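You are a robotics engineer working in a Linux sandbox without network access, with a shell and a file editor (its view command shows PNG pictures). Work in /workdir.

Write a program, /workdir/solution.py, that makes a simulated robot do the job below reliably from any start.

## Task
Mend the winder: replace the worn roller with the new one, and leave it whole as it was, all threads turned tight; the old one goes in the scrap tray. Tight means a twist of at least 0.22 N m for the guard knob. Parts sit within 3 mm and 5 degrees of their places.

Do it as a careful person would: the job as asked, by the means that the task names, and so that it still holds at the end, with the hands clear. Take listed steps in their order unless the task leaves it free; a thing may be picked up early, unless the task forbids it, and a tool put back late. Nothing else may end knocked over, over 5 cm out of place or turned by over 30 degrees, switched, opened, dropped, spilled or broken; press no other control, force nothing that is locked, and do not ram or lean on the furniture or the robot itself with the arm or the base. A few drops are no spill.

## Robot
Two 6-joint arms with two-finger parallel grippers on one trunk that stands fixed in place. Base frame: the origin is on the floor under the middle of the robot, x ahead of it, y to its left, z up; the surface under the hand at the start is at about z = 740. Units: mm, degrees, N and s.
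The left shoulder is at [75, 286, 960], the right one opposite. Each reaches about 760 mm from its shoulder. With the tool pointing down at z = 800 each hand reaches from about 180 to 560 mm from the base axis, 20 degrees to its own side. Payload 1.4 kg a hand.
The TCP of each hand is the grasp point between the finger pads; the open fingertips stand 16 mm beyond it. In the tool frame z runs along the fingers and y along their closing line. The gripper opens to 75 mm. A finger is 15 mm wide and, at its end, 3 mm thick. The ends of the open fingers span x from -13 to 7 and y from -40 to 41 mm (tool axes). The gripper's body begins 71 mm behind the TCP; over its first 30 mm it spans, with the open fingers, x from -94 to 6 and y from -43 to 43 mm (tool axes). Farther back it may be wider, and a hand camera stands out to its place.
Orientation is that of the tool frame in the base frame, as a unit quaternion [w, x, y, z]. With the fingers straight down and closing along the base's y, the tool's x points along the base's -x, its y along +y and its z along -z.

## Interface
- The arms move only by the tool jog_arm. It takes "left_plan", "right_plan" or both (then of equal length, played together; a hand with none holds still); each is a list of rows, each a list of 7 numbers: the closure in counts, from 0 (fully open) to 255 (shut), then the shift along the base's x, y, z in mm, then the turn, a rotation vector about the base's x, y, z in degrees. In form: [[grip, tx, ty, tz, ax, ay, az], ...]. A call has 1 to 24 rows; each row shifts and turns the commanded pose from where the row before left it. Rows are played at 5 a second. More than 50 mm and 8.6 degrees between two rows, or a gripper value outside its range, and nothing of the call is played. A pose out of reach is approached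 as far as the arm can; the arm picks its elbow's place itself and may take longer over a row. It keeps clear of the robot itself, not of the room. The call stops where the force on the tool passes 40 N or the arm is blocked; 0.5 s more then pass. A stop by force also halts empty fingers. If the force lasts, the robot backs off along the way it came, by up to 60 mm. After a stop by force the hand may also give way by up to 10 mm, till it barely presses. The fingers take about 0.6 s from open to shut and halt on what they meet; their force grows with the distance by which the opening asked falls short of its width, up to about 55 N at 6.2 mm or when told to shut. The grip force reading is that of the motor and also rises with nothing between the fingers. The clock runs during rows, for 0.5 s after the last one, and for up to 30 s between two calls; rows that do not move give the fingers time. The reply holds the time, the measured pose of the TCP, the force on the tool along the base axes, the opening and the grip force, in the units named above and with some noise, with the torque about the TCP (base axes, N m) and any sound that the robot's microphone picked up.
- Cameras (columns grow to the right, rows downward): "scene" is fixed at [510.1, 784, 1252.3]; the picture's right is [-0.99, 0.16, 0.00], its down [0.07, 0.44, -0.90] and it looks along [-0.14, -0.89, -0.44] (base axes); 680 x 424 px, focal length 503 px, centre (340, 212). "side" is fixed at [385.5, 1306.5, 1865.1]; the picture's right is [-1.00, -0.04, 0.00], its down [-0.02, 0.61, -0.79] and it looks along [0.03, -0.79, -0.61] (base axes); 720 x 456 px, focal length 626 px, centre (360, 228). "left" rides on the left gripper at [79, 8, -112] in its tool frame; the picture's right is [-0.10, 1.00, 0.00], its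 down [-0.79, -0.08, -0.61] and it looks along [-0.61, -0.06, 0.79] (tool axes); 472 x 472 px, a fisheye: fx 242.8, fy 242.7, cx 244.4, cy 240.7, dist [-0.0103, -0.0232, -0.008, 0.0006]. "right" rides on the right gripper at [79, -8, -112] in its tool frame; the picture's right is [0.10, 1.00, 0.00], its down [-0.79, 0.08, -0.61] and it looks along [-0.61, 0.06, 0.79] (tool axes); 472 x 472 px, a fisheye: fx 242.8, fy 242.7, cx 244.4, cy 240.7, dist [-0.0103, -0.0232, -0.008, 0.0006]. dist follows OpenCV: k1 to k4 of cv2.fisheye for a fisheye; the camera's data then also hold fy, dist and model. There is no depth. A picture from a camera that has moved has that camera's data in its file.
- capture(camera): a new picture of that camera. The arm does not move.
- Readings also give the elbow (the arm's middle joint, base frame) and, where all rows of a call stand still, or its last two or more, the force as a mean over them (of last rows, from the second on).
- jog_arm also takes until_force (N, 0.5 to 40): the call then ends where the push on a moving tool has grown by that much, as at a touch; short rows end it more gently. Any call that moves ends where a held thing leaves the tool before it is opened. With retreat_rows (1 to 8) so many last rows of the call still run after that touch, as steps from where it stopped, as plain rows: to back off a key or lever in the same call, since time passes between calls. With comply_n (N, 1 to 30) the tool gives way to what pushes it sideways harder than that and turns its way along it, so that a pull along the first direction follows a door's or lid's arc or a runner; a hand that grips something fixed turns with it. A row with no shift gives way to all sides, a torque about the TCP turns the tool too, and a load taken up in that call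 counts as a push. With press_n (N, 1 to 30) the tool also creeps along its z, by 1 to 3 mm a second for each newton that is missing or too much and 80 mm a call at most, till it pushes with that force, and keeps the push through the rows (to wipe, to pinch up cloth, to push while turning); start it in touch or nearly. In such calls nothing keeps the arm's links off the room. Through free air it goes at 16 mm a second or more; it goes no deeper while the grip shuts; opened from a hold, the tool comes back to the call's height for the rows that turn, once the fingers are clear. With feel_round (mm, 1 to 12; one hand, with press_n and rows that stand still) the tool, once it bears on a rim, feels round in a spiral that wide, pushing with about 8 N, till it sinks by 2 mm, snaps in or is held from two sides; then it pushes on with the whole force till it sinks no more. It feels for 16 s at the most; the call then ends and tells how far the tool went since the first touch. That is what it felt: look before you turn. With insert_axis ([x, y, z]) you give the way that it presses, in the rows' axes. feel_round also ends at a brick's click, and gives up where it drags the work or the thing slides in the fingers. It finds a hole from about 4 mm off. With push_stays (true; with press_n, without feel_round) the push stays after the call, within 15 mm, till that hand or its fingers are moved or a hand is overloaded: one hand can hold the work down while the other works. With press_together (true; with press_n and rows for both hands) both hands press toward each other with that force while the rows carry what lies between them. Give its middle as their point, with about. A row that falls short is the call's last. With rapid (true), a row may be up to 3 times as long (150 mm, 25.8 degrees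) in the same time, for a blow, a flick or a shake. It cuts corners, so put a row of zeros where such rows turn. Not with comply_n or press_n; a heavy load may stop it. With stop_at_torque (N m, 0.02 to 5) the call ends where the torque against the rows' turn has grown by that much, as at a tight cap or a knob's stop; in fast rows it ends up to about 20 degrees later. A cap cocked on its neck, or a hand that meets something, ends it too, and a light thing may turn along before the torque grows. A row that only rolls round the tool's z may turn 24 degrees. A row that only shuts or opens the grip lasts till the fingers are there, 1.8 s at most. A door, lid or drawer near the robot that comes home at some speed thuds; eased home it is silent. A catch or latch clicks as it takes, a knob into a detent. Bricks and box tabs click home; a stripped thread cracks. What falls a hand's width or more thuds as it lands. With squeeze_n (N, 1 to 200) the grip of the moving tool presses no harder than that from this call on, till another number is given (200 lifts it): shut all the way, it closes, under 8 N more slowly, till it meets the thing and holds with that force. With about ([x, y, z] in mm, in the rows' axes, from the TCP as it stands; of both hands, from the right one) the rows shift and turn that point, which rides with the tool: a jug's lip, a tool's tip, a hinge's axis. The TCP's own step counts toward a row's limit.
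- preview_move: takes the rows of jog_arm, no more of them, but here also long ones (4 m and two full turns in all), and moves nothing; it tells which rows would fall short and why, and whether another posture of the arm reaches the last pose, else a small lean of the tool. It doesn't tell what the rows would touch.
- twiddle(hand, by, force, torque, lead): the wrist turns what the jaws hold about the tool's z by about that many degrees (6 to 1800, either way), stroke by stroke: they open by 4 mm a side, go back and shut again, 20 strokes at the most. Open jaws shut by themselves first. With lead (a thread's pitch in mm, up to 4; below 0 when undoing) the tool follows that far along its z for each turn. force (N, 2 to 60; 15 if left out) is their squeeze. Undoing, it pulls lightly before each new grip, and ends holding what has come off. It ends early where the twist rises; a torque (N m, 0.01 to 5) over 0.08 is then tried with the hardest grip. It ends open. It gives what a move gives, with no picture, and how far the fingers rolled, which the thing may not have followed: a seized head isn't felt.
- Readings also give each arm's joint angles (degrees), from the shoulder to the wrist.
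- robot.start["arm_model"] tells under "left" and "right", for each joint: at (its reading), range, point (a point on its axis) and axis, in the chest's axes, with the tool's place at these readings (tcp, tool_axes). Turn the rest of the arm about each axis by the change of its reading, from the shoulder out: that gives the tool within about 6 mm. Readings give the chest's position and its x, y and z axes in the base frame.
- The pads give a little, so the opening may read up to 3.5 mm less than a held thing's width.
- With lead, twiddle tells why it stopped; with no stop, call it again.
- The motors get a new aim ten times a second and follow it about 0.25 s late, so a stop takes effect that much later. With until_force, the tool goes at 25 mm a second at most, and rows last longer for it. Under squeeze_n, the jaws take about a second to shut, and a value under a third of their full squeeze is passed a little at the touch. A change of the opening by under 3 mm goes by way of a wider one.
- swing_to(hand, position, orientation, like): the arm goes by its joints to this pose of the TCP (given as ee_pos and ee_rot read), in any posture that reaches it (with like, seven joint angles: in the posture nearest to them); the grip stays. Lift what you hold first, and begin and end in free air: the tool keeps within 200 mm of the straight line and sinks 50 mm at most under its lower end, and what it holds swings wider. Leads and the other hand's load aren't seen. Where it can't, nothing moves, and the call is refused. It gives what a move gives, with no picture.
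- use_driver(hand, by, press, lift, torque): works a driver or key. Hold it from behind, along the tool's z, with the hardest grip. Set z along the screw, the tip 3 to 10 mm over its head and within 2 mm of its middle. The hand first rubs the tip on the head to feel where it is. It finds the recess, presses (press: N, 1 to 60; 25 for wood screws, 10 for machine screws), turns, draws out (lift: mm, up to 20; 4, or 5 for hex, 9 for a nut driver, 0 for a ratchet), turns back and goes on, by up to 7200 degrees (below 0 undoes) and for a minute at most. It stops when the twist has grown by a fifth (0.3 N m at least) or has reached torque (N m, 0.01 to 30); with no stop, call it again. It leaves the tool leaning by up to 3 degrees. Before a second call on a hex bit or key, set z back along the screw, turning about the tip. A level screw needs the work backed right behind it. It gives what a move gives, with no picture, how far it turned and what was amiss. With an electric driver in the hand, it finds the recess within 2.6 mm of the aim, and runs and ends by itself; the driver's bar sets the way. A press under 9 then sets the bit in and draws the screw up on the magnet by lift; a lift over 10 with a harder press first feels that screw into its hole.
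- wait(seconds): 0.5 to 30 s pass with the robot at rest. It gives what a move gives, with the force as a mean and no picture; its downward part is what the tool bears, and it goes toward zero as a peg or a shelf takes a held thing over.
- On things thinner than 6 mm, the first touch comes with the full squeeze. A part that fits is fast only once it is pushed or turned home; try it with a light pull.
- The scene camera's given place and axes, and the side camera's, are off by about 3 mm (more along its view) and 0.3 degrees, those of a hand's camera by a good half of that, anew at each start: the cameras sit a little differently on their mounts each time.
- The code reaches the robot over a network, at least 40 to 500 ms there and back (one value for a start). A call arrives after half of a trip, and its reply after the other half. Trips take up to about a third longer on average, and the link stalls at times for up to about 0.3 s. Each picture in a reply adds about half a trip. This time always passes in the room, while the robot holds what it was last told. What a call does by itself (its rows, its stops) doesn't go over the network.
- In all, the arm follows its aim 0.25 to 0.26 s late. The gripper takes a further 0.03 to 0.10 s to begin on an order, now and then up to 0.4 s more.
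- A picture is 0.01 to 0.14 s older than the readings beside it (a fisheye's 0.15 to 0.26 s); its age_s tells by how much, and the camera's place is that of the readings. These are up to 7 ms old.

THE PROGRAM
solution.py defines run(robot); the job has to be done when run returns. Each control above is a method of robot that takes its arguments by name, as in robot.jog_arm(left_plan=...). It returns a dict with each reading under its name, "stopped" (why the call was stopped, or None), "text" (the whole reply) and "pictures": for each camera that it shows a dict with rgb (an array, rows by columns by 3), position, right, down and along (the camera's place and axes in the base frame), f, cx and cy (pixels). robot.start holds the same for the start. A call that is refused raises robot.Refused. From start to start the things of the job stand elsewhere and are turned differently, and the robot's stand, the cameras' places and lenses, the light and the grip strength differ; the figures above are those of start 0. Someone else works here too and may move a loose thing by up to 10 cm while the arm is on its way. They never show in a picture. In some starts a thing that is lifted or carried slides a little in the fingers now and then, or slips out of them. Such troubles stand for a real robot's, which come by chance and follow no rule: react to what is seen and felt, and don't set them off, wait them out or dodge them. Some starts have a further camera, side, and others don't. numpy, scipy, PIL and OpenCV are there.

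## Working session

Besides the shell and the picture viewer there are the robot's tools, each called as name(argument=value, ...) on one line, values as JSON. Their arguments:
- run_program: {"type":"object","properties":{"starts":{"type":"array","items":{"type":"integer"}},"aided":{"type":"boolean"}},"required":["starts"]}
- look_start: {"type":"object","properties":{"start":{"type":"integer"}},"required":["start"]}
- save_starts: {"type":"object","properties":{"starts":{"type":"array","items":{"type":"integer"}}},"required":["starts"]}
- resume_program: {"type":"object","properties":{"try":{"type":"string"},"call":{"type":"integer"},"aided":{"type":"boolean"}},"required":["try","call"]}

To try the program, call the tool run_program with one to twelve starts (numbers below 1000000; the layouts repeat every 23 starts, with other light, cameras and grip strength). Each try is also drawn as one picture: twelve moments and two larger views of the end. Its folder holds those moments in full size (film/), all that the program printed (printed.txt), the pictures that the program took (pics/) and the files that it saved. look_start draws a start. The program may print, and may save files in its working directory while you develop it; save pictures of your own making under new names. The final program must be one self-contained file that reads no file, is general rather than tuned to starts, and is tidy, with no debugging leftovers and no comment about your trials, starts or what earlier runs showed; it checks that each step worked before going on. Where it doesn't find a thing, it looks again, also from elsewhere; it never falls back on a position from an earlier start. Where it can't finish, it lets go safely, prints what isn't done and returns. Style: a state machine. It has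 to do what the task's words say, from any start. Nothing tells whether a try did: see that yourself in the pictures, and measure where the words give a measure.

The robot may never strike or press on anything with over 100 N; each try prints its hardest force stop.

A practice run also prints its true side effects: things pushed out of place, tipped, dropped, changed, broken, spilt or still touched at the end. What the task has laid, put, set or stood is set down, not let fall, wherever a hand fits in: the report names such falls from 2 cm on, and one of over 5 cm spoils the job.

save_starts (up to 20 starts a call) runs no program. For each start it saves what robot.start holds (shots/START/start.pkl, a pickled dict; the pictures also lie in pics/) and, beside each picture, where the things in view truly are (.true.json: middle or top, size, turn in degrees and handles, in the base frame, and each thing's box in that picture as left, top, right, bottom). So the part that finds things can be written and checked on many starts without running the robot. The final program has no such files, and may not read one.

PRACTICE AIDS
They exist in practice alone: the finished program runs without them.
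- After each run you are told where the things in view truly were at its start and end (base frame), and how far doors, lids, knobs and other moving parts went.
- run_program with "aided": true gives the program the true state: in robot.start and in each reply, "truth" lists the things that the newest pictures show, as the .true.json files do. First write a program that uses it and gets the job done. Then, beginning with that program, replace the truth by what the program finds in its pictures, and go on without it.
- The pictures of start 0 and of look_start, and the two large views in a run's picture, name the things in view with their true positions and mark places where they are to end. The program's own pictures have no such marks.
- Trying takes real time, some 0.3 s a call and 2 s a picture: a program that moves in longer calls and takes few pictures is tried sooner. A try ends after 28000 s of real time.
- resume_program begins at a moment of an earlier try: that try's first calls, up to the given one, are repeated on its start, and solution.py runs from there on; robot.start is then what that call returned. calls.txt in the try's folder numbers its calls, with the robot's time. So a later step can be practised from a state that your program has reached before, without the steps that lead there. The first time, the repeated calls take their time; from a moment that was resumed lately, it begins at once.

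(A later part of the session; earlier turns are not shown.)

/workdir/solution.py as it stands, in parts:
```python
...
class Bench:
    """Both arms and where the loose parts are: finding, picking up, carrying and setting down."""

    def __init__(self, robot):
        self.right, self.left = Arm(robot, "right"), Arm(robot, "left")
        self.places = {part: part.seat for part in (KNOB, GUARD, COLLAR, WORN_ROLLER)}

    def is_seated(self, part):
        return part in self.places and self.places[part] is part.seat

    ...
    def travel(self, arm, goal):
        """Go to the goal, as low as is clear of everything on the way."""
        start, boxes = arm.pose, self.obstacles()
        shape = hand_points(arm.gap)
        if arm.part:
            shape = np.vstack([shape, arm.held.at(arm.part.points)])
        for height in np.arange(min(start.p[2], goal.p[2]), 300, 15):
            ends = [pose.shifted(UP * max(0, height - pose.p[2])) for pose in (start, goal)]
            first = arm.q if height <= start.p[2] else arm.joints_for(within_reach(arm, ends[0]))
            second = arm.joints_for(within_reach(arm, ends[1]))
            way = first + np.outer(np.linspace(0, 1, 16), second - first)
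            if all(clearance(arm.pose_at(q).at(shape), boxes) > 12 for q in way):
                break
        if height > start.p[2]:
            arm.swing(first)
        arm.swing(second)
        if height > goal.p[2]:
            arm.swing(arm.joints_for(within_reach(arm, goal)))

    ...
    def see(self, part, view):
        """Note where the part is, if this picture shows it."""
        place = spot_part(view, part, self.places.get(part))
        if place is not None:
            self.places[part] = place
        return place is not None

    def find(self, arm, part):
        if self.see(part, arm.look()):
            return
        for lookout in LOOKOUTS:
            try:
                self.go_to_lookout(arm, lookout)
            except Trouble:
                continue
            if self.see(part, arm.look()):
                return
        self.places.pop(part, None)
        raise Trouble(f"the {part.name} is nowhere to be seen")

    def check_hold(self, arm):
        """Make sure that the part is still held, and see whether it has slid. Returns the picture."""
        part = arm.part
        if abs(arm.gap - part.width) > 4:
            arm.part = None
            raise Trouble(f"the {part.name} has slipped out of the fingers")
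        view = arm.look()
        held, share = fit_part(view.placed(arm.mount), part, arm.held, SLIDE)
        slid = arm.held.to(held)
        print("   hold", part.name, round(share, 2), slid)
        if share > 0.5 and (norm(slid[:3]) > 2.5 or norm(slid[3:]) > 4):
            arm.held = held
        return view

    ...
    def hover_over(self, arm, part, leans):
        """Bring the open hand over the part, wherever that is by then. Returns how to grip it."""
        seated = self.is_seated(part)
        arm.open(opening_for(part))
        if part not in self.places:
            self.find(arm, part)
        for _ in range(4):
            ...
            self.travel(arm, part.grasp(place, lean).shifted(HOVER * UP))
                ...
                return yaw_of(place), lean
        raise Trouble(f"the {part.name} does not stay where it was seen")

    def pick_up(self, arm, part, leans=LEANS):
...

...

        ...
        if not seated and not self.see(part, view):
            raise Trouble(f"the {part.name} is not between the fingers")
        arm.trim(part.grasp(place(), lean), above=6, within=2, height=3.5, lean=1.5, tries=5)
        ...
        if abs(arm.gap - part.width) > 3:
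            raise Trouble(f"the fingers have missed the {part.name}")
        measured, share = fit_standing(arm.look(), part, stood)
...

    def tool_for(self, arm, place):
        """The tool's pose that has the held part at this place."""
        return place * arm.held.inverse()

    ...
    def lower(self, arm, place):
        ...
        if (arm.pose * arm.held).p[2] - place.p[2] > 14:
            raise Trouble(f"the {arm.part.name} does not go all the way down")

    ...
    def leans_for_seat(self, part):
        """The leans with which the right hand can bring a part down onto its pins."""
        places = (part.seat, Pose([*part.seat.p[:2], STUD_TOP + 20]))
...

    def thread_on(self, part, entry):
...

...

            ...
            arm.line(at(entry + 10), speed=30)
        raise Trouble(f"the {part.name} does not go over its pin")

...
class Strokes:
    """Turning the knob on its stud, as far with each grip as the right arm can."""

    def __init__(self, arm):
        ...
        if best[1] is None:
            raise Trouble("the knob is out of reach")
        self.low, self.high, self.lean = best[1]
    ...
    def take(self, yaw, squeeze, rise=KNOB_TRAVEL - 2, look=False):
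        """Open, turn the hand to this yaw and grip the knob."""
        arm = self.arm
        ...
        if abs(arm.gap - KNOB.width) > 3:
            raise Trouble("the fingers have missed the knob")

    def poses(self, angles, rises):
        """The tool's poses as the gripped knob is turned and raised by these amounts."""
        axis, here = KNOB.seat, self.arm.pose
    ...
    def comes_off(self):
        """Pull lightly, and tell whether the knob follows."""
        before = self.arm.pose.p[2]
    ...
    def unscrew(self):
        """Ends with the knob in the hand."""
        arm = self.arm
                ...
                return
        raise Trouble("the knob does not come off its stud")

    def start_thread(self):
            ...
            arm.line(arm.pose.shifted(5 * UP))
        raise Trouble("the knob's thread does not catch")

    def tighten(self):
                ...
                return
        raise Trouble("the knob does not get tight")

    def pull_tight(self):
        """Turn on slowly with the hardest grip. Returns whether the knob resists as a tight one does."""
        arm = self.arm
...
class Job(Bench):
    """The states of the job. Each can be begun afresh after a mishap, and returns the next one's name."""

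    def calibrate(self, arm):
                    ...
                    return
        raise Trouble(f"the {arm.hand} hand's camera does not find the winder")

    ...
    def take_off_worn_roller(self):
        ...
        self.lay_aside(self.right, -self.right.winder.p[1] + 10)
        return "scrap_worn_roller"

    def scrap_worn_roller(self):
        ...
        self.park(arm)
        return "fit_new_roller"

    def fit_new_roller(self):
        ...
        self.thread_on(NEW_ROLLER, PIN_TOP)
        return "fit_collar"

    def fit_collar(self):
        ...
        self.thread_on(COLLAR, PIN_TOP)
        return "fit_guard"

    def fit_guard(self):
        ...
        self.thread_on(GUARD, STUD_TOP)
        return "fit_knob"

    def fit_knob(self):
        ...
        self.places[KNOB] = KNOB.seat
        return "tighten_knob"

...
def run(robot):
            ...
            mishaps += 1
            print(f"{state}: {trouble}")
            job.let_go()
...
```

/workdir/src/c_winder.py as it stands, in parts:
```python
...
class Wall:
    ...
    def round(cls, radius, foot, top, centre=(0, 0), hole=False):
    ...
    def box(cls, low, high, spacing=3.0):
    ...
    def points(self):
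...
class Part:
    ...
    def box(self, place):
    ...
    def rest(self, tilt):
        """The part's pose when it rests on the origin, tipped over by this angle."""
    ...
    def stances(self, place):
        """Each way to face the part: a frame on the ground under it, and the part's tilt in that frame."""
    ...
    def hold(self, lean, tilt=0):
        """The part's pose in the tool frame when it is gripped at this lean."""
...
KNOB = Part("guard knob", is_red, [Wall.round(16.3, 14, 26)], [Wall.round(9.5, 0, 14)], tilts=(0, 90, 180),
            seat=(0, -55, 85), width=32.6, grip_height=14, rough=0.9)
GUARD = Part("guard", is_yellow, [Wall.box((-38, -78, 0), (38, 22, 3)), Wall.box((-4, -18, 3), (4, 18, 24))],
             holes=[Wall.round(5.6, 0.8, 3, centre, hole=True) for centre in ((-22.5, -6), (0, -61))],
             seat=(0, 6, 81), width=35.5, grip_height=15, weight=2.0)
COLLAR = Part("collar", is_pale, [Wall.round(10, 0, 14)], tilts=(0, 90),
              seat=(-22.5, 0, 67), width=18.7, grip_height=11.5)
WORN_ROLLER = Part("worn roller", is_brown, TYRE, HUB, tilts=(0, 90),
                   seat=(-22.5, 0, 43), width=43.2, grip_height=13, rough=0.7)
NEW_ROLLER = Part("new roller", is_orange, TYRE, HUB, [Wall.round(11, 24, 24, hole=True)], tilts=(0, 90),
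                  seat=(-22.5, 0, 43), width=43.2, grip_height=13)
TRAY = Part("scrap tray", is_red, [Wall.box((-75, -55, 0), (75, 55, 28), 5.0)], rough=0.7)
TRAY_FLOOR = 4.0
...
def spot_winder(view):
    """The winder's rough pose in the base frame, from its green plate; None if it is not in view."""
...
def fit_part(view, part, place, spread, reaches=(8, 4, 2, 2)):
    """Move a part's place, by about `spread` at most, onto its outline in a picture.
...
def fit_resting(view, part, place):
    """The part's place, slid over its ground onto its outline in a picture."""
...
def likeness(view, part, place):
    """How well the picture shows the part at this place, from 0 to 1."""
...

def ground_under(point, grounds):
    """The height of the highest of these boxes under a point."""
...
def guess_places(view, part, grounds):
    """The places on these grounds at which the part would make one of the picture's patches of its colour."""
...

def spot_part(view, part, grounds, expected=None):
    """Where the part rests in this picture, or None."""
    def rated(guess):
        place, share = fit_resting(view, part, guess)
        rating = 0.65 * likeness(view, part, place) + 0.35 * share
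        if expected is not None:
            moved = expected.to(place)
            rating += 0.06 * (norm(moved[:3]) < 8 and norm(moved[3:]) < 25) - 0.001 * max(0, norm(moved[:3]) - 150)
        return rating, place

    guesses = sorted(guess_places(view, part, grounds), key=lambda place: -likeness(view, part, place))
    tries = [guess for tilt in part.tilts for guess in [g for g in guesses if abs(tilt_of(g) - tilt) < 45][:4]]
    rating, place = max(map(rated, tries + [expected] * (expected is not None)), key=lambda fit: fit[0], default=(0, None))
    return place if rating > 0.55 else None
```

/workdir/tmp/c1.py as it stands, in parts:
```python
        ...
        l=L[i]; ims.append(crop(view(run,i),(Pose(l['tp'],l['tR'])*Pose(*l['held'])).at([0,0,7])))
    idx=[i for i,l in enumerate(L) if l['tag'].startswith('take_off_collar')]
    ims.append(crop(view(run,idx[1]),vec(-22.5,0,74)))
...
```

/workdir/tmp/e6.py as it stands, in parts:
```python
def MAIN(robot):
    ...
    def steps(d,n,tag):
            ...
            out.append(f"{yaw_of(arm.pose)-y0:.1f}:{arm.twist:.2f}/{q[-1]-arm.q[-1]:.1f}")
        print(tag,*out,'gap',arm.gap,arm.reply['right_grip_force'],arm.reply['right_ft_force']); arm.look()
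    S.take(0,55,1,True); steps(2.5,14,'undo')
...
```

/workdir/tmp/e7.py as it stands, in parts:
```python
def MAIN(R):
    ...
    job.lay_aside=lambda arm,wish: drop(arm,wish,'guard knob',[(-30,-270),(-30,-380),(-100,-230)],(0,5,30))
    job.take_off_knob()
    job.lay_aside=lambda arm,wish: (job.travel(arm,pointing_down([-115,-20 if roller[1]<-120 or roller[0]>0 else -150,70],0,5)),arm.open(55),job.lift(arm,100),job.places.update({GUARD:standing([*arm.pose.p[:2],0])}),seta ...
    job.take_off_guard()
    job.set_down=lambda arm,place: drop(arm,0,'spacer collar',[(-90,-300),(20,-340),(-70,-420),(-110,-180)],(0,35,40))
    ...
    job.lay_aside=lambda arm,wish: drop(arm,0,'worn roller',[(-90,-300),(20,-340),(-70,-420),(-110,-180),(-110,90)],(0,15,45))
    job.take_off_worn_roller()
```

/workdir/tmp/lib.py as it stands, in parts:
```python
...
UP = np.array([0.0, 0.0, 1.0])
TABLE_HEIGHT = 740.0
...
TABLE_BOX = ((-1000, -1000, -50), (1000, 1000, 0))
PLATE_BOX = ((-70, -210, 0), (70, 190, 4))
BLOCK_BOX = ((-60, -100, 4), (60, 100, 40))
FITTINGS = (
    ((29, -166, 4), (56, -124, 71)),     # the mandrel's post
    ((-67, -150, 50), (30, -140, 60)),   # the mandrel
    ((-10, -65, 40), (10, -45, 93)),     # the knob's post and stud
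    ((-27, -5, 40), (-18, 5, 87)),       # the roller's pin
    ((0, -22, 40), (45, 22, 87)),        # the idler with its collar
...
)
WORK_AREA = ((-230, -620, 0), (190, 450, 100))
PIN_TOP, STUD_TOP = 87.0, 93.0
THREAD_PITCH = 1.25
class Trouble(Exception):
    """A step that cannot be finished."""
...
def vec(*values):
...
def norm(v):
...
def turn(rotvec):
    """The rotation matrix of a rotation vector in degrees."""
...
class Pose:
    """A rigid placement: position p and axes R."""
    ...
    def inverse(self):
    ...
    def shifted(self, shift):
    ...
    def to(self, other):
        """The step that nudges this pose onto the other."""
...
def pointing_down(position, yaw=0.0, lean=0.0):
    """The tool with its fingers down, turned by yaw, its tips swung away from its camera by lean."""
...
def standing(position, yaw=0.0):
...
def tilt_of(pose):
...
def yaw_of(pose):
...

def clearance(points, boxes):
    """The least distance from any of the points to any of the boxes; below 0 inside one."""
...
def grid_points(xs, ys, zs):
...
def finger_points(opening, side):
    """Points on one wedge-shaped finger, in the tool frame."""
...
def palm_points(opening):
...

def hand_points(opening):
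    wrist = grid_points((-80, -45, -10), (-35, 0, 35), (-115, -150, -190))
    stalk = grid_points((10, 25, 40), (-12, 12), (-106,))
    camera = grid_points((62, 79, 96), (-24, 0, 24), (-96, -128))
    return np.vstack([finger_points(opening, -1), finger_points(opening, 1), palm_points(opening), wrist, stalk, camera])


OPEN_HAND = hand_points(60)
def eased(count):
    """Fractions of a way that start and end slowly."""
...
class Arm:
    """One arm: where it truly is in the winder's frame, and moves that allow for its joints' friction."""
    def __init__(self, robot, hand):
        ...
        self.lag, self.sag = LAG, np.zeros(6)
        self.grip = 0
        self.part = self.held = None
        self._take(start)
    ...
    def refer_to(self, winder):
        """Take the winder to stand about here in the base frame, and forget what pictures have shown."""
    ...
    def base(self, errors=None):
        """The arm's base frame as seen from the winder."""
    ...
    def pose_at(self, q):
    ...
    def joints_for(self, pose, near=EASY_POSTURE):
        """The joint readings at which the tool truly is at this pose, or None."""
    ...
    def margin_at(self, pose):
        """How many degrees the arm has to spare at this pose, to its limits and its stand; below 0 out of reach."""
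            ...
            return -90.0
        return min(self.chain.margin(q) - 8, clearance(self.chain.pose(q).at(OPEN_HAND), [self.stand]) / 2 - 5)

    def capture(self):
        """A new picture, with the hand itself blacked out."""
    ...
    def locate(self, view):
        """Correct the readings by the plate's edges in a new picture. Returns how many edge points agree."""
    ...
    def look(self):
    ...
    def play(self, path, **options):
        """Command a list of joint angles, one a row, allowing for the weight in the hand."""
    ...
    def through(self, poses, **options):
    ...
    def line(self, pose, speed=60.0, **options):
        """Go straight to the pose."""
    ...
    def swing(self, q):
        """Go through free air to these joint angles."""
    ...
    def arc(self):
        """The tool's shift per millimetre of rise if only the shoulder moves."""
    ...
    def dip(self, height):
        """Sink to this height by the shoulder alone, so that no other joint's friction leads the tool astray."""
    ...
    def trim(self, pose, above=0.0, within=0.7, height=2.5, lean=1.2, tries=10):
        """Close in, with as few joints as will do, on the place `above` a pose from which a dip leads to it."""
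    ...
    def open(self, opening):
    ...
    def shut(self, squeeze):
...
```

```bash
cd /workdir && python3 - <<'E'
s=open('src/a_head.py').read()
s=s.replace("WORK_AREA = ((-230, -620, 0), (190, 450, 100))","WORK_AREA = ((-190, -620, 0), (190, 450, 130))")
s=s.replace('''def clearance(points''','''def cheapest(options, surcharge):
    """The least cost and its option, of (cost, option) pairs; the surcharge is reckoned only where it can matter."""
    best = (np.inf, None)
    for cost, option in sorted(options, key=lambda pair: pair[0]):
        if cost >= best[0]:
            break
        cost += surcharge(option)
        if cost < best[0]:
            best = (cost, option)
    return best


def clearance(points''')
open('src/a_head.py','w').write(s)
s=open('src/c_winder.py').read()
s=s.replace('''def ground_under(''','''def is_on_seat(view, part):
    place, share = fit_part(view, part, part.seat, vec(2, 2, 1, 0, 0, 0))
    return rating(view, part, place, share) > 0.58 and norm(place.p - part.seat.p) < 5


def ground_under(''').replace('''def is_on_seat(''','''def rating(view, part, place, share):
    return 0.65 * likeness(view, part, place) + 0.35 * share


def is_on_seat(''')
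s=s[:s.index('def spot_part')]+'''def spot_part(view, part, grounds, expected=None):
    """Where the part rests in this picture, or None."""
    guesses = sorted(guess_places(view, part, grounds), key=lambda place: -likeness(view, part, place))
    tries = [guess for tilt in part.tilts for guess in [g for g in guesses if abs(tilt_of(g) - tilt) < 45][:4]]
    best = (0.55, None)
    for guess in tries + [expected] * (expected is not None):
        place, share = fit_resting(view, part, guess)
        score = rating(view, part, place, share)
        if expected is not None:
            moved = expected.to(place)
            score += 0.06 * (norm(moved[:3]) < 8 and norm(moved[3:]) < 25) - 0.001 * max(0, norm(moved[:3]) - 150)
        if score > best[0]:
            best = (score, place)
    return best[1]


'''
open('src/c_winder.py','w').write(s)
s=open('src/d_arm.py').read()
s=s.replace('''def hand_points(opening):
    wrist = grid_points((-80, -45, -10), (-35, 0, 35), (-115, -150, -190))
    stalk = grid_points((10, 25, 40), (-12, 12), (-106,))
    camera = grid_points((62, 79, 96), (-24, 0, 24), (-96, -128))
    return np.vstack([finger_points(opening, -1), finger_points(opening, 1), palm_points(opening), wrist, stalk, camera])
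''','''def body_points(opening):
    wrist = grid_points((-80, -45, -10), (-35, 0, 35), (-115, -150, -190))
    stalk = grid_points((10, 25, 40), (-12, 12), (-106,))
    camera = grid_points((62, 79, 96), (-24, 0, 24), (-96, -128))
    return np.vstack([palm_points(opening), wrist, stalk, camera])


def hand_points(opening):
    return np.vstack([finger_points(opening, -1), finger_points(opening, 1), body_points(opening)])
''')
s=s.replace('''        return min(self.chain.margin(q) - 8, clearance(self.chain.pose(q).at(OPEN_HAND), [self.stand]) / 2 - 5)
''','''        return min(self.chain.margin(q) - 8, self.room_to_stand(q) / 2 - 5)

    def room_to_stand(self, q):
        return clearance(self.chain.pose(q).at(OPEN_HAND), [self.stand])

    def within_reach(self, pose):
        """The pose with the fingers swung outwards as far as the arm needs to get there, or None."""
        outwards = pose.p - self.base().at(self.chain.points[0])
        axis = np.cross(outwards, UP) / norm(outwards[:2])
        leaning = (Pose(pose.p, turn(axis * angle) @ pose.R) for angle in range(0, 50, 4))
        return next((pose for pose in leaning if self.margin_at(pose) >= 0), None)

    def near(self, pose):
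        reached = self.within_reach(pose)
        if reached is None:
            raise Trouble(f"the {self.hand} arm cannot reach {pose.p.round()}")
        return reached
''')
s=s.replace("self.grip = 0\n","self.grip, self.side = 0, 1 if hand == \"left\" else -1\n")
open('src/d_arm.py','w').write(s)
E
cat > src/e_bench.py <<'E'
# ---------------------------------------------------------------- handling parts

HOVER = 45.0
SQUEEZE = 30.0
LEANS, ALL_LEANS = range(0, 41, 5), range(-40, 51, 5)
SPOTS = [(-120, y) for y in range(-200, 161, 60)] + [(x, y) for x in (-100, -40, 20) for y in (-270, -330, -390)]
LOOKOUTS = ((-110, 60, 0), (-90, 300, 0), (40, 90, -80), (30, 340, -50), (-90, -110, -20))   # the left hand's x, y, yaw
LOOKOUT_HEIGHT = 175.0
OFFSETS = ((0, 0), (0, 0), (1.5, 0), (-1.5, 0), (0, 1.5), (0, -1.5))    # round a pin's middle, one for each attempt


def opening_for(part):
    return part.width + 17


def lean_of(held):
    """The tool's lean at which a part that is held like this stands upright."""
    return float(np.degrees(np.arctan2(-held.R[0, 2], -held.R[2, 2])))


def beyond(value, allowed):
    return max(0, min(allowed) - value, value - max(allowed))


class Bench:
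    """Both arms and where the loose parts are: finding, picking up, carrying and setting down."""

    def __init__(self, robot):
        self.right, self.left = Arm(robot, "right"), Arm(robot, "left")
        self.busy = self.left
        self.places = {part: part.seat for part in (KNOB, GUARD, COLLAR, WORN_ROLLER)}

    def is_seated(self, part):
        return part in self.places and self.places[part] is part.seat

    def obstacles(self, *left_out):
        loose = [part.box(place) for part, place in self.places.items() if part not in left_out]
        return [TABLE_BOX, PLATE_BOX, BLOCK_BOX, *FITTINGS, *loose]

    def grounds(self, part):
        """The boxes on which the part may come to rest."""
        boxes = [TABLE_BOX, PLATE_BOX, BLOCK_BOX]
        for other, height in ((GUARD, 3), (WORN_ROLLER, 24), (NEW_ROLLER, 24), (TRAY, TRAY_FLOOR)):
            if other is not part and other in self.places:
                low, high = other.box(self.places[other])
                boxes.append((low, (*high[:2], low[2] + height)))
        return boxes

    # -- getting about

    def take_turn(self, arm):
        """Let this arm work, with the other one out at its own side."""
        idle = self.busy
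        if idle is not arm:
            self.travel(idle, idle.base() * pointing_down([300, idle.side * 380, TABLE_HEIGHT + 220], lean=10))
            self.busy = arm

    def travel(self, arm, goal):
        """Go to the goal, as low as is clear of everything on the way."""
        start, boxes = arm.pose, self.obstacles()
        shape = hand_points(arm.gap)
        if arm.part:
            shape = np.vstack([shape, arm.held.at(arm.part.points)])
        last = arm.joints_for(arm.near(goal))
        for height in np.arange(min(start.p[2], goal.p[2]), 300, 15):
            first, second = (q if height <= pose.p[2] else arm.joints_for(arm.near(Pose([*pose.p[:2], height], pose.R)))
                             for pose, q in ((start, arm.q), (goal, last)))
            way = first + np.outer(np.linspace(0, 1, 16), second - first)
            if all(clearance(arm.pose_at(q).at(shape), boxes) > 12 and arm.room_to_stand(q) > 3 for q in way):
                break
        for q in [first] * (first is not arm.q) + [second] + [last] * (second is not last):
            arm.swing(q)

    def lookout(self, arm, number):
        x, y, yaw = LOOKOUTS[number]
        return pointing_down([x, arm.side * y, LOOKOUT_HEIGHT], arm.side * yaw, 10)

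    def lift(self, arm, height):
        """Raise the tool straight up to about this height."""
        goal = Pose([*arm.pose.p[:2], height], arm.pose.R)
        for _ in range(3):
            if arm.pose.p[2] < height - 5:
                arm.line(arm.near(goal), speed=40)

    # -- looking

    def see(self, part, view):
        """Note where the part is, if this picture shows it."""
        expected = self.places.get(part)
        by_seat = part.seat is not None and expected is not None and norm((expected.p - part.seat.p)[:2]) < 60
        place = part.seat if by_seat and is_on_seat(view, part) else spot_part(view, part, self.grounds(part), expected)
        if place is not None:
            self.places[part] = place
        return place is not None

    def see_neighbours(self, view, part, point):
        """Note whether other loose parts have been moved near this point."""
        for other, place in self.places.items():
            if other is not part and place is not other.seat and norm(place.p - point) < 170:
                now = spot_part(view, other, self.grounds(other), place)
                if now is not None and 15 < norm(now.p - place.p) < 120:
                    self.places[other] = now

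    def find(self, part):
        """Look for the part: from here, from over its last place, and then all over the table with either hand."""
        first = self.busy
        view = first.look()
        if self.see(part, view):
            return view
        for arm in (first, self.left if first is self.right else self.right):
            lookouts = [self.lookout(arm, number) for number in range(len(LOOKOUTS))]
            if part in self.places:
                over = [*self.places[part].p[:2], LOOKOUT_HEIGHT]
                lookouts = [pointing_down(over, -arm.side * yaw, 10) for yaw in (0, 80)] + lookouts
            for lookout in filter(arm.within_reach, lookouts):
                self.take_turn(arm)
                self.travel(arm, lookout)
                view = arm.look()
                if self.see(part, view):
                    return view
        self.places.pop(part, None)
        raise Trouble(f"the {part.name} is nowhere to be seen")

    def holds(self, arm):
        return arm.part is not None and abs(arm.gap - arm.part.width) < 4

    def check_hold(self, arm):
        """Make sure that the part is still held, and see whether it has slid down. Returns the picture."""
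        part = arm.part
        if not self.holds(arm):
            raise Trouble(f"the {part.name} has slipped out of the fingers")
        view = arm.look()
        place = arm.pose * arm.held
        fits = [fit_part(view, part, place.shifted(-drop * UP), vec(0.7, 0.7, 3, 2, 2, 0.5), (4, 2, 2))
                for drop in (0, 4, 8, 12)]
        ratings = [rating(view, part, *fit) for fit in fits]
        slid = fits[np.argmax(ratings)][0]
        print("   hold", part.name, np.round(ratings, 2), place.to(slid))
        if max(ratings) > 0.45 and place.p[2] - slid.p[2] > 3:
            arm.held = arm.pose.inverse() * slid
        return view

    # -- choosing

    def awkwardness(self, arm, part, place, held):
        """How hard it is for the hand to come down to the part at this place; infinite if it cannot."""
        tool, level = place * held.inverse(), part.box(place)[0][2]
        hand, room = tool.at(hand_points(opening_for(part))), np.inf
        if place is not part.seat:
            room = clearance(hand, [box for box in self.obstacles(part, TRAY) if box[1][2] > level + 5])
            if room < 0 or hand[:, 2].min() < level - 7 or tool.at(body_points(60))[:, 2].min() < level + 5:
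                return np.inf
        margin = arm.margin_at(tool)
        hover = arm.within_reach(tool.shifted(HOVER * UP)) if margin >= 0 else None
        if hover is None:
            return np.inf
        behind = (hand[:, 0] - 0.45 * hand[:, 2]).max()     # how far the hand stands out towards the leaflet
        return max(0, 6 - margin) + max(0, 15 - room) + 0.3 * max(0, behind - 85) + norm(tool.to(hover)[3:])

    def best_grasp(self, arm, part, place, leans):
        """The cost of the best grasp, and the part's place and hold for it. It is to stand upright at one of the leans."""
        if place is part.seat:
            options = [(0.15 * lean, (place, part.hold(lean))) for lean in leans]
        else:
            options = [(0.15 * abs(lean) + 0.03 * abs(yaw_of(stance) + 5 * arm.side) + 3 * beyond(lean + tilt, leans),
                        (stance * part.rest(tilt), part.hold(lean, tilt)))
                       for stance, tilt in part.stances(place) for lean in ALL_LEANS]
        return cheapest(options, lambda option: self.awkwardness(arm, part, *option))

    def room_for(self, part, place):
        """The space between the part at this place and the other things on the table."""
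        footprint = place.at(part.points) * (1, 1, 0)
        return min(clearance(footprint, self.obstacles(part)[1:]), footprint[:, 0].min() - WORK_AREA[0][0] - 15)

    def best_place(self, arm, spots, surcharge):
        """The best way to set the held part down, as nearly upright as can be, on one of these (cost, point) spots."""
        part, lean = arm.part, lean_of(arm.held)
        for tilt in part.tilts:
            tilt *= 1 if lean > 0 else -1
            eased_by = lean - tilt - np.clip(lean - tilt, min(ALL_LEANS), max(ALL_LEANS))
            if abs(eased_by) > 16:
                continue
            options = [(cost + 0.03 * abs(yaw), standing(point, -arm.side * yaw) * part.rest(tilt + eased_by))
                       for cost, point in spots for yaw in range(-75, 121, 15)]

            def extra(place):
                cost = self.awkwardness(arm, part, place, arm.held)
                return cost + surcharge(place) if cost < np.inf else cost

            place = cheapest(options, extra)[1]
            if place is not None:
                return place
        raise Trouble(f"there is no place for the {part.name}")

    def leans_for_seat(self, part):
        """The leans with which the right hand can bring a part down onto its pins."""
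        places = (part.seat, Pose([*part.seat.p[:2], STUD_TOP + 20]))
        margins = {lean: min(self.right.margin_at(place * part.hold(lean).inverse()) for place in places)
                   for lean in LEANS}
        return [lean for lean in LEANS if margins[lean] >= min(3, max(margins.values()))]

    # -- picking up and setting down

    def hover_over(self, part, arms, leans):
        """Bring the open hand of the first arm that can over the part, wherever that is by then.

        Returns the arm, and the part's place and hold for the grasp.
        """
        if part not in self.places:
            self.find(part)
        for visits in range(5):
            grasps = ((arm, self.best_grasp(arm, part, self.places[part], leans)[1]) for arm in arms)
            arm, grasp = next((pair for pair in grasps if pair[1]), (None, None))
            if arm is None:
                raise Trouble(f"no hand can get at the {part.name}")
            hover = arm.near((grasp[0] * grasp[1].inverse()).shifted(HOVER * UP))
            away = arm.pose.to(hover)
            if visits and arm is self.busy and norm(away[:3]) < 18 and norm(away[3:]) < 20:
                return arm, *grasp
            self.take_turn(arm)
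            arm.open(opening_for(part))
            self.travel(arm, hover)
            view = arm.look() if self.is_seated(part) else self.find(part)
            self.see_neighbours(view, part, self.places[part].p)
        raise Trouble(f"the {part.name} does not stay where it was seen")

    def pick_up(self, part, arms, leans=LEANS):
        """Take the part with the first of these arms that can. Returns that arm."""
        arm, place, held = self.hover_over(part, arms, leans)
        seated = self.is_seated(part)
        arm.line((place * held.inverse()).shifted(6 * arm.arc()), free=True)
        view = arm.look()
        if not seated:
            place, share = fit_resting(view, part, place)
            print("   between", part.name, round(share, 2), round(likeness(view, part, place), 2))
            if rating(view, part, place, share) < 0.35:
                raise Trouble(f"the {part.name} is not between the fingers")
        grasp = place * held.inverse()
        arm.trim(grasp, above=6, within=2, height=3.5, lean=1.5, tries=5)
        arm.dip(grasp.p[2])
        arm.shut(SQUEEZE)
        if abs(arm.gap - part.width) > 3:
            raise Trouble(f"the fingers have missed the {part.name}")
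        view = arm.look()
        measured, share = fit_resting(view, part, place)
        print("   grasp", part.name, round(share, 2), place.to(measured), "lean", round(lean_of(held)), "tilt", round(tilt_of(place)), "gap", arm.gap)
        arm.part = part
        arm.held = arm.pose.inverse() * (measured if share > 0.4 and norm(measured.p - place.p) < 6 else place)
        del self.places[part]
        self.lift(arm, arm.pose.p[2] + (STUD_TOP + 15 - place.p[2] if seated else 30))
        self.check_hold(arm)
        return arm

    def tool_for(self, arm, place):
        """The tool's pose that has the held part at this place."""
        return place * arm.held.inverse()

    def carry_over(self, arm, place):
        """Bring the held part over this place. Returns the picture from there."""
        self.travel(arm, self.tool_for(arm, place).shifted(35 * UP))
        return self.check_hold(arm)

    def lower(self, arm, place):
        """Ease the held part down till it rests on something. Returns how far over this place that is."""
        def left():
            return (arm.pose * arm.held).p[2] - place.p[2]

        for _ in range(3):
            goal = arm.pose.shifted(-(max(0, left()) + 7) * UP)
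            arm.line(goal, speed=15)
            if arm.pose.p[2] > goal.p[2] + 3.5:
                break
        arm.play([arm.q])
        print("   lowered", _, (arm.pose * arm.held).p - place.p)
        return left()

    def release(self, arm, place):
        part = arm.part
        if not self.holds(arm):
            raise Trouble(f"the {part.name} has slipped out of the fingers")
        self.places[part] = place
        arm.open(opening_for(part))
        self.lift(arm, arm.pose.p[2] + HOVER)
        self.find(part)

    def set_down(self, arm, place):
        """From over the place: set the held part down there, and see how it has come to rest."""
        arm.line(self.tool_for(arm, place).shifted(9 * UP))
        if self.lower(arm, place) > 16:
            raise Trouble(f"the {arm.part.name} does not go all the way down")
        self.release(arm, place)

    def lay_aside(self, arm, wish, taker, leans=LEANS):
        """Set the held part down on a free spot near the wish, where the arm `taker` can pick it up well."""
        part = arm.part

        def surcharge(place):
            room = self.room_for(part, place)
            return np.inf if room < 8 else 0.2 * max(0, 25 - room) + self.best_grasp(taker, part, place, leans)[0]

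        place = self.best_place(arm, [(0.05 * norm(vec(*spot) - wish), (*spot, 0)) for spot in SPOTS], surcharge)
        self.see_neighbours(self.carry_over(arm, place), part, place.p)
        if self.room_for(part, place) < 5:
            raise Trouble(f"the spot for the {part.name} is no longer free")
        self.set_down(arm, place)

    def fetch(self, part, leans, wish):
        """Get the part into the right hand, to stand upright at one of the leans; move or right it first if need be."""
        arm = self.busy
        for _ in range(6):
            if arm.part:
                self.lay_aside(arm, wish, self.right, leans)
            arm = self.pick_up(part, (self.right, self.left), leans)
            if arm is self.right and beyond(lean_of(arm.held), leans) < 4:
                return
        raise Trouble(f"the {part.name} cannot be brought upright into the right hand")

    def thread_on(self, part, entries):
        """Lower the held part over its pins, which it meets at these heights, and leave it seated."""
        arm = self.right

        def at(height, offset=(0, 0)):
            return self.tool_for(arm, Pose([*(part.seat.p[:2] + offset), height]))

        self.travel(arm, at(entries[0] + 18))
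        for offset in OFFSETS:
            self.check_hold(arm)
            arm.line(at(entries[0], offset).shifted(6 * arm.arc()), speed=30)
            for entry, depth in zip(entries, (*entries[1:], entries[-1] - 13)):
                arm.look()
                arm.trim(at(entry, offset), above=4, height=1.5, lean=1)
                print("   over", entry, (arm.pose * arm.held).p, arm.pose.to(at(entry, offset).shifted(4 * arm.arc())))
                arm.dip(at(depth + 4).p[2])
            print("   in", (arm.pose * arm.held).p, arm.reply["right_ft_force"])
            if arm.pose.p[2] < at(entries[-1] - 3.5).p[2]:
                arm.line(at(part.seat.p[2]), speed=25)
                if self.lower(arm, part.seat) < 5:
                    return self.release(arm, part.seat)
            self.lift(arm, at(entries[0] + 15).p[2])
        raise Trouble(f"the {part.name} does not go over its pin")


E
cat > src/f_job.py <<'E'
# ---------------------------------------------------------------- the knob

KNOB_TRAVEL = STUD_TOP - KNOB.seat.p[2]
PULL = 8.0                 # mm that a light pull on the knob asks of the arm
TIGHT = 0.6                # N m as read: well over 0.22 N m, whatever the wrist's friction adds


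class Strokes:
    """Turning the knob on its stud, as far with each grip as the right arm can."""

    def __init__(self, arm):
        self.arm = arm
        yaws, best = np.arange(-90, 151, 15), (0, None)
        for self.lean in range(0, 26, 5):
            reached = [arm.margin_at(self.grip_at(yaw, KNOB_TRAVEL + 20)) > 0 for yaw in yaws]
            for i in range(len(yaws)):
                for j in range(i + 2, min(i + 13, len(yaws))):
                    worth = yaws[j] - yaws[i] + 100 - 2 * self.lean - 0.05 * abs(yaws[i] + yaws[j] - 60)
                    if all(reached[i:j + 1]) and worth > best[0]:
                        best = (worth, (yaws[i], yaws[j], self.lean))
        if best[1] is None:
            raise Trouble("the knob is out of reach")
        self.low, self.high, self.lean = best[1]
        self.middle = (self.low + self.high) / 2
        self.most = int(2 * 360 * KNOB_TRAVEL / THREAD_PITCH / (self.high - self.low))
        print("   strokes", best[1])

    def grip_at(self, yaw, rise=KNOB_TRAVEL - 2):
        return standing(KNOB.seat.p + rise * UP, yaw) * KNOB.hold(self.lean).inverse()

    def take(self, yaw, squeeze, rise=KNOB_TRAVEL - 2, look=False):
        """Open, turn the hand to this yaw and grip the knob."""
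        arm = self.arm
        arm.open(KNOB.width + 22)
        start = yaw_of(arm.pose)
        count = int(abs(yaw - start) / 13) + 2
        arm.through([self.grip_at(start + (yaw - start) * part, rise) for part in eased(count)], rapid=True)
        if look:
            arm.look()
        arm.trim(self.grip_at(yaw, rise), within=2, height=3, lean=2, tries=3)
        arm.shut(squeeze)
        if abs(arm.gap - KNOB.width) > 3:
            raise Trouble("the fingers have missed the knob")

    def poses(self, angles, rises):
        """The tool's poses as the gripped knob is turned and raised by these amounts."""
        axis, here = KNOB.seat, self.arm.pose
        return [axis * standing(rise * UP, angle) * axis.inverse() * here for angle, rise in zip(angles, rises)]

    def turn_to(self, yaw, rise, **options):
        angle = yaw - yaw_of(self.arm.pose)
        parts = eased(int(abs(angle) / 11) + 2)
        self.arm.through(self.poses(angle * parts, rise * parts), rapid=True, **options)

    def comes_off(self):
        """Pull lightly, and tell whether the knob follows."""
        before = self.arm.pose.p[2]
        for needed in (1.2, PULL):
            self.arm.through(self.poses((0, 0, 0), PULL * vec(1, 2, 3) / 3))
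            print("   pull", round(self.arm.pose.p[2] - before, 1))
            if self.arm.pose.p[2] - before < needed:
                return False
        return True

    def unscrew(self):
        """Ends with the knob in the hand."""
        arm = self.arm
        for count in range(self.most):
            self.take(self.low, 45 if count % 8 == 0 else SQUEEZE, look=count % 4 == 0)
            held = arm.pose.inverse() * standing(KNOB.seat.p + KNOB_TRAVEL * UP, yaw_of(arm.pose))
            self.turn_to(self.high, 0.5)
            if self.comes_off():
                arm.part, arm.held = KNOB, held
                return
        raise Trouble("the knob does not come off its stud")

    def start_thread(self, offset):
        """Set the held knob on the stud and turn it. Returns whether the thread has caught."""
        arm = self.arm
        on_stud = standing([*(KNOB.seat.p[:2] + offset), STUD_TOP], self.middle) * arm.held.inverse()
        arm.line(on_stud.shifted(6 * arm.arc()), speed=30)
        arm.look()
        arm.trim(on_stud, above=4, height=1.5)
        print("   over", (arm.pose * arm.held).p)
        arm.dip(on_stud.p[2] - 2.5)
        print("   on", (arm.pose * arm.held).p)
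        self.turn_to(self.low, -2)
        print("   turned", (arm.pose * arm.held).p)
        return not self.comes_off()

    def tighten(self):
        """Run the knob down till it resists, then pull it tight."""
        for count in range(self.most):
            self.take(self.high, 20, look=count % 4 == 3)
            try:
                self.turn_to(self.low, -0.5, relax=False, stop_at_torque=0.3)
                resists = self.arm.twist > 0.25
            except Trouble:
                resists = True
            print("   in", count, round(yaw_of(self.arm.pose)), self.arm.twist)
            if resists and self.pull_tight():
                return
        raise Trouble("the knob does not get tight")

    def pull_tight(self):
        """Turn on slowly with the hardest grip. Returns whether the knob resists as a tight one does."""
        self.take(self.middle + 20, 55, rise=1)
        for pose in self.poses(-np.arange(3, 46, 3), np.zeros(15)):
            self.arm.through([pose], relax=False)
            print("   twist", round(yaw_of(self.arm.pose), 1), self.arm.twist)
            if self.arm.twist > TIGHT:
                return True
        return False


# ---------------------------------------------------------------- the job

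PARKING = {KNOB: (-40, -270), GUARD: (-120, -20), COLLAR: (-100, -330), NEW_ROLLER: (-100, -270)}
MOST_MISHAPS = 5


class Job(Bench):
    """The states of the job. Each can be begun afresh after a mishap, and returns the next one's name."""

    def survey(self):
        self.calibrate(self.left)
        self.travel(self.left, self.lookout(self.left, 1))
        self.find(TRAY)
        self.calibrate(self.right)
        self.find(NEW_ROLLER)
        return "take_off_knob"

    def take_off_knob(self):
        arm = self.right
        if self.is_seated(KNOB):
            self.reach_for_knob().unscrew()
            del self.places[KNOB]
            self.lift(arm, arm.pose.p[2] + 12)
        self.take_off(KNOB, PARKING[KNOB], arm)
        return "take_off_guard"

    def take_off_guard(self):
        self.take_off(GUARD, PARKING[GUARD], self.right)
        return "take_off_collar"

    def take_off_collar(self):
        self.take_off(COLLAR, PARKING[COLLAR], self.right)
        return "take_off_worn_roller"

    def take_off_worn_roller(self):
        self.take_off(WORN_ROLLER, self.right.base().at([350, 0, 0])[:2], self.left)
        return "scrap_worn_roller"

    def scrap_worn_roller(self):
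        """Only the left arm reaches the tray."""
        arm = self.busy
        if not arm.part and self.is_scrapped():
            return "fit_new_roller"
        if not arm.part:
            arm = self.pick_up(WORN_ROLLER, (self.left, self.right))
        if arm is self.right:
            return "take_off_worn_roller"
        tray = self.places[TRAY]
        place = self.best_place(arm, [(0, tray.p + TRAY_FLOOR * UP)], lambda place: 0)
        self.travel(arm, self.tool_for(arm, place).shifted(55 * UP))
        self.check_hold(arm)
        if not self.see(TRAY, arm.look()):
            self.travel(arm, self.lookout(arm, 1))
            self.find(TRAY)
        if norm(self.places[TRAY].p - tray.p) > 10 or arm.pose.p[2] > 150:
            raise Trouble("the scrap tray is not where it was")
        self.set_down(arm, place)
        if not self.is_scrapped():
            raise Trouble("the worn roller is not in the tray")
        return "fit_new_roller"

    def fit_new_roller(self):
        self.fit(NEW_ROLLER, (PIN_TOP,))
        return "fit_collar"

    def fit_collar(self):
        self.fit(COLLAR, (PIN_TOP,))
        return "fit_guard"

    def fit_guard(self):
        """Held by its tab the guard droops, and meets the stud and the pins a little early."""
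        self.fit(GUARD, (STUD_TOP + 2.5, PIN_TOP + 2))
        return "fit_knob"

    def fit_knob(self):
        arm = self.right
        if self.is_seated(KNOB):
            return "tighten_knob"
        strokes = Strokes(arm)
        self.fetch(KNOB, [strokes.lean], PARKING[KNOB])
        over_stud = standing(KNOB.seat.p + (KNOB_TRAVEL + 18) * UP, strokes.middle)
        for offset in OFFSETS:
            self.travel(arm, self.tool_for(arm, over_stud))
            self.check_hold(arm)
            if strokes.start_thread(offset):
                self.places[KNOB], arm.part = KNOB.seat, None
                return "tighten_knob"
        raise Trouble("the knob's thread does not catch")

    def tighten_knob(self):
        arm = self.right
        strokes = Strokes(arm) if arm.grip == 255 else self.reach_for_knob()
        strokes.tighten()
        arm.open(KNOB.width + 22)
        self.lift(arm, arm.pose.p[2] + HOVER)
        return "inspect"

    def inspect(self):
        arm = self.right
        self.travel(arm, pointing_down(KNOB.seat.p + (-10, 20, 80), lean=10))
        view = arm.look()
        for part in (GUARD, KNOB):
            print("   seat", part.name, part.seat.to(fit_part(view, part, part.seat, vec(0.7, 0.7, 5, 0, 0, 0))[0]))
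            if not is_on_seat(view, part):
                raise Trouble(f"the {part.name} does not sit in its place")
        self.travel(arm, self.lookout(arm, 0))
        return "done"

    # -- steps that the states share

    def calibrate(self, arm):
        self.take_turn(arm)
        for lookout in (None, (280, 100), (330, 220), (250, 0), (250, 330)):
            arm.refer_to(Pose(TABLE_HEIGHT * UP))
            if lookout:
                arm.swing(arm.joints_for(pointing_down([lookout[0], arm.side * lookout[1], 240], lean=12)))
            view = arm.capture()
            winder = spot_winder(view)
            if winder is not None:
                arm.refer_to(winder)
                if arm.locate(view) >= 100:
                    return
        raise Trouble(f"the {arm.hand} hand's camera does not find the winder")

    def reach_for_knob(self):
        """Bring the open right hand round the knob on its stud. Returns the strokes that it can make there."""
        arm = self.right
        self.take_turn(arm)
        arm.open(KNOB.width + 22)
        self.travel(arm, pointing_down(KNOB.seat.p + (-15, 0, 70), lean=10))
        arm.look()
        strokes = Strokes(arm)
        arm.line(strokes.grip_at(max(0, strokes.low), 25))
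        arm.look()
        arm.line(strokes.grip_at(max(0, strokes.low)), speed=40)
        return strokes

    def take_off(self, part, wish, taker):
        """Unless the part already lies on the table, put it there."""
        arm = self.busy
        if not arm.part:
            if part in self.places and part.box(self.places[part])[0][2] < 10:
                return
            arm = self.pick_up(part, (self.right, self.left), self.leans_for_seat(part))
        self.lay_aside(arm, wish, taker)

    def fit(self, part, entries):
        if not self.is_seated(part):
            self.fetch(part, self.leans_for_seat(part), PARKING[part])
            self.thread_on(part, entries)
        if not self.is_seated(part):
            raise Trouble(f"the {part.name} does not sit in its place")

    def is_scrapped(self):
        roller = self.places.get(WORN_ROLLER)
        if roller is None:
            return False
        return (abs(self.places[TRAY].inverse().at(roller.at(WORN_ROLLER.middle))) < (65, 45, 30)).all()

    # -- mishaps

    def recover(self):
        """Lift the working hand clear, and look for a part that it has lost."""
        arm, part = self.busy, self.busy.part
        clear = min(arm.pose.p[2] + HOVER, LOOKOUT_HEIGHT)
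        if part:
            place = arm.pose * arm.held
            arm.shut(SQUEEZE)
            try:
                if self.holds(arm):
                    self.lift(arm, clear)
                    return
            except Trouble:
                pass
            self.places[part] = standing([*place.p[:2], ground_under(place.p, self.grounds(part))], yaw_of(place))
        arm.open(arm.gap + 17 if arm.grip == 255 and arm.gap > 5 else arm.gap)
        self.lift(arm, clear)
        if part:
            arm.open(opening_for(part))
            self.find(part)

    def give_up(self, refused):
        """Leave the hands empty and clear, as far as that can be done."""
        for step in (self.recover, self.empty_hand, self.recover):
            try:
                step()
            except (Trouble, refused) as trouble:
                print(f"letting go: {trouble}")

    def empty_hand(self):
        arm = self.busy
        if arm.part:
            self.lay_aside(arm, arm.pose.p[:2], arm)


STATES = ("survey", "take_off_knob", "take_off_guard", "take_off_collar", "take_off_worn_roller", "scrap_worn_roller",
          "fit_new_roller", "fit_collar", "fit_guard", "fit_knob", "tighten_knob", "inspect")


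def run(robot):
    job, state, mishaps = Job(robot), STATES[0], 0
    while state != "done":
        try:
            if mishaps:
                job.recover()
            state, mishaps = getattr(job, state)(), 0
        except (Trouble, robot.Refused) as trouble:
            mishaps += 1
            print(f"{state}: {trouble}")
            if mishaps > MOST_MISHAPS:
                job.give_up(robot.Refused)
                print("Not done:", ", ".join(STATES[STATES.index(state):]).replace("_", " "))
                return
    print("The winder is mended.")
E
cat src/[a-x]_*.py > tmp/lib.py; python3 -m pyflakes tmp/lib.py 2>&1 | head; ls shots | head -30; cat tmp/r5.py | head -30
```

```text
python3.13: No module named pyflakes
0
1
10
11
12
13
14
15
16
17
18
19
2
20
21
22
3
4
5
6
7
8
9
from lg import *
import json,glob,time
class Rob:
    def __init__(s,st): s.start=st
    def capture(s,camera): return s.start
def things(s):
    T={}
    for f in glob.glob(f'../shots/{s}/pics/*.true.json'):
        for t in json.load(open(f))['things']:
            if 'centre' in t: T[t['name']]=t
    return T
ims=[]
for s in range(23):
    st=pickle.load(open(f'../shots/{s}/start.pkl','rb')); T=things(s)
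    O=(np.array(T['worn roller']['centre'])+T['idler wheel']['centre'])/2; O[2]=740
    for h in ('right','left'):
        t0=time.time(); A=Arm(Rob(st),h); v=A.capture(); w=spot_winder(v)
        if w is None: print(s,h,'NONE'); continue
        A.refer_to(w); n=A.locate(v); t1=time.time()
        out=[]
        for part,key in ((NEW_ROLLER,'roller'),(TRAY,'scrap tray'),(KNOB,None),(GUARD,None),(COLLAR,None),(WORN_ROLLER,None)):
            p=spot_part(v,part)
            if p is not None: out.append(f"{part.name} {(p.p-(T[key]['centre']-O))[:2].round(1) if key else p.p.round()} {fit_standing(v,part,p)[1]:.2f}")
        print(s,h,n,f'{t1-t0:.2f} {time.time()-t1:.2f}',*out,sep=' | ')
        if s<4: ims.append(draw(v,[plate_edges(v,2)[1]],1))
grid(ims,4,'a.png')
```

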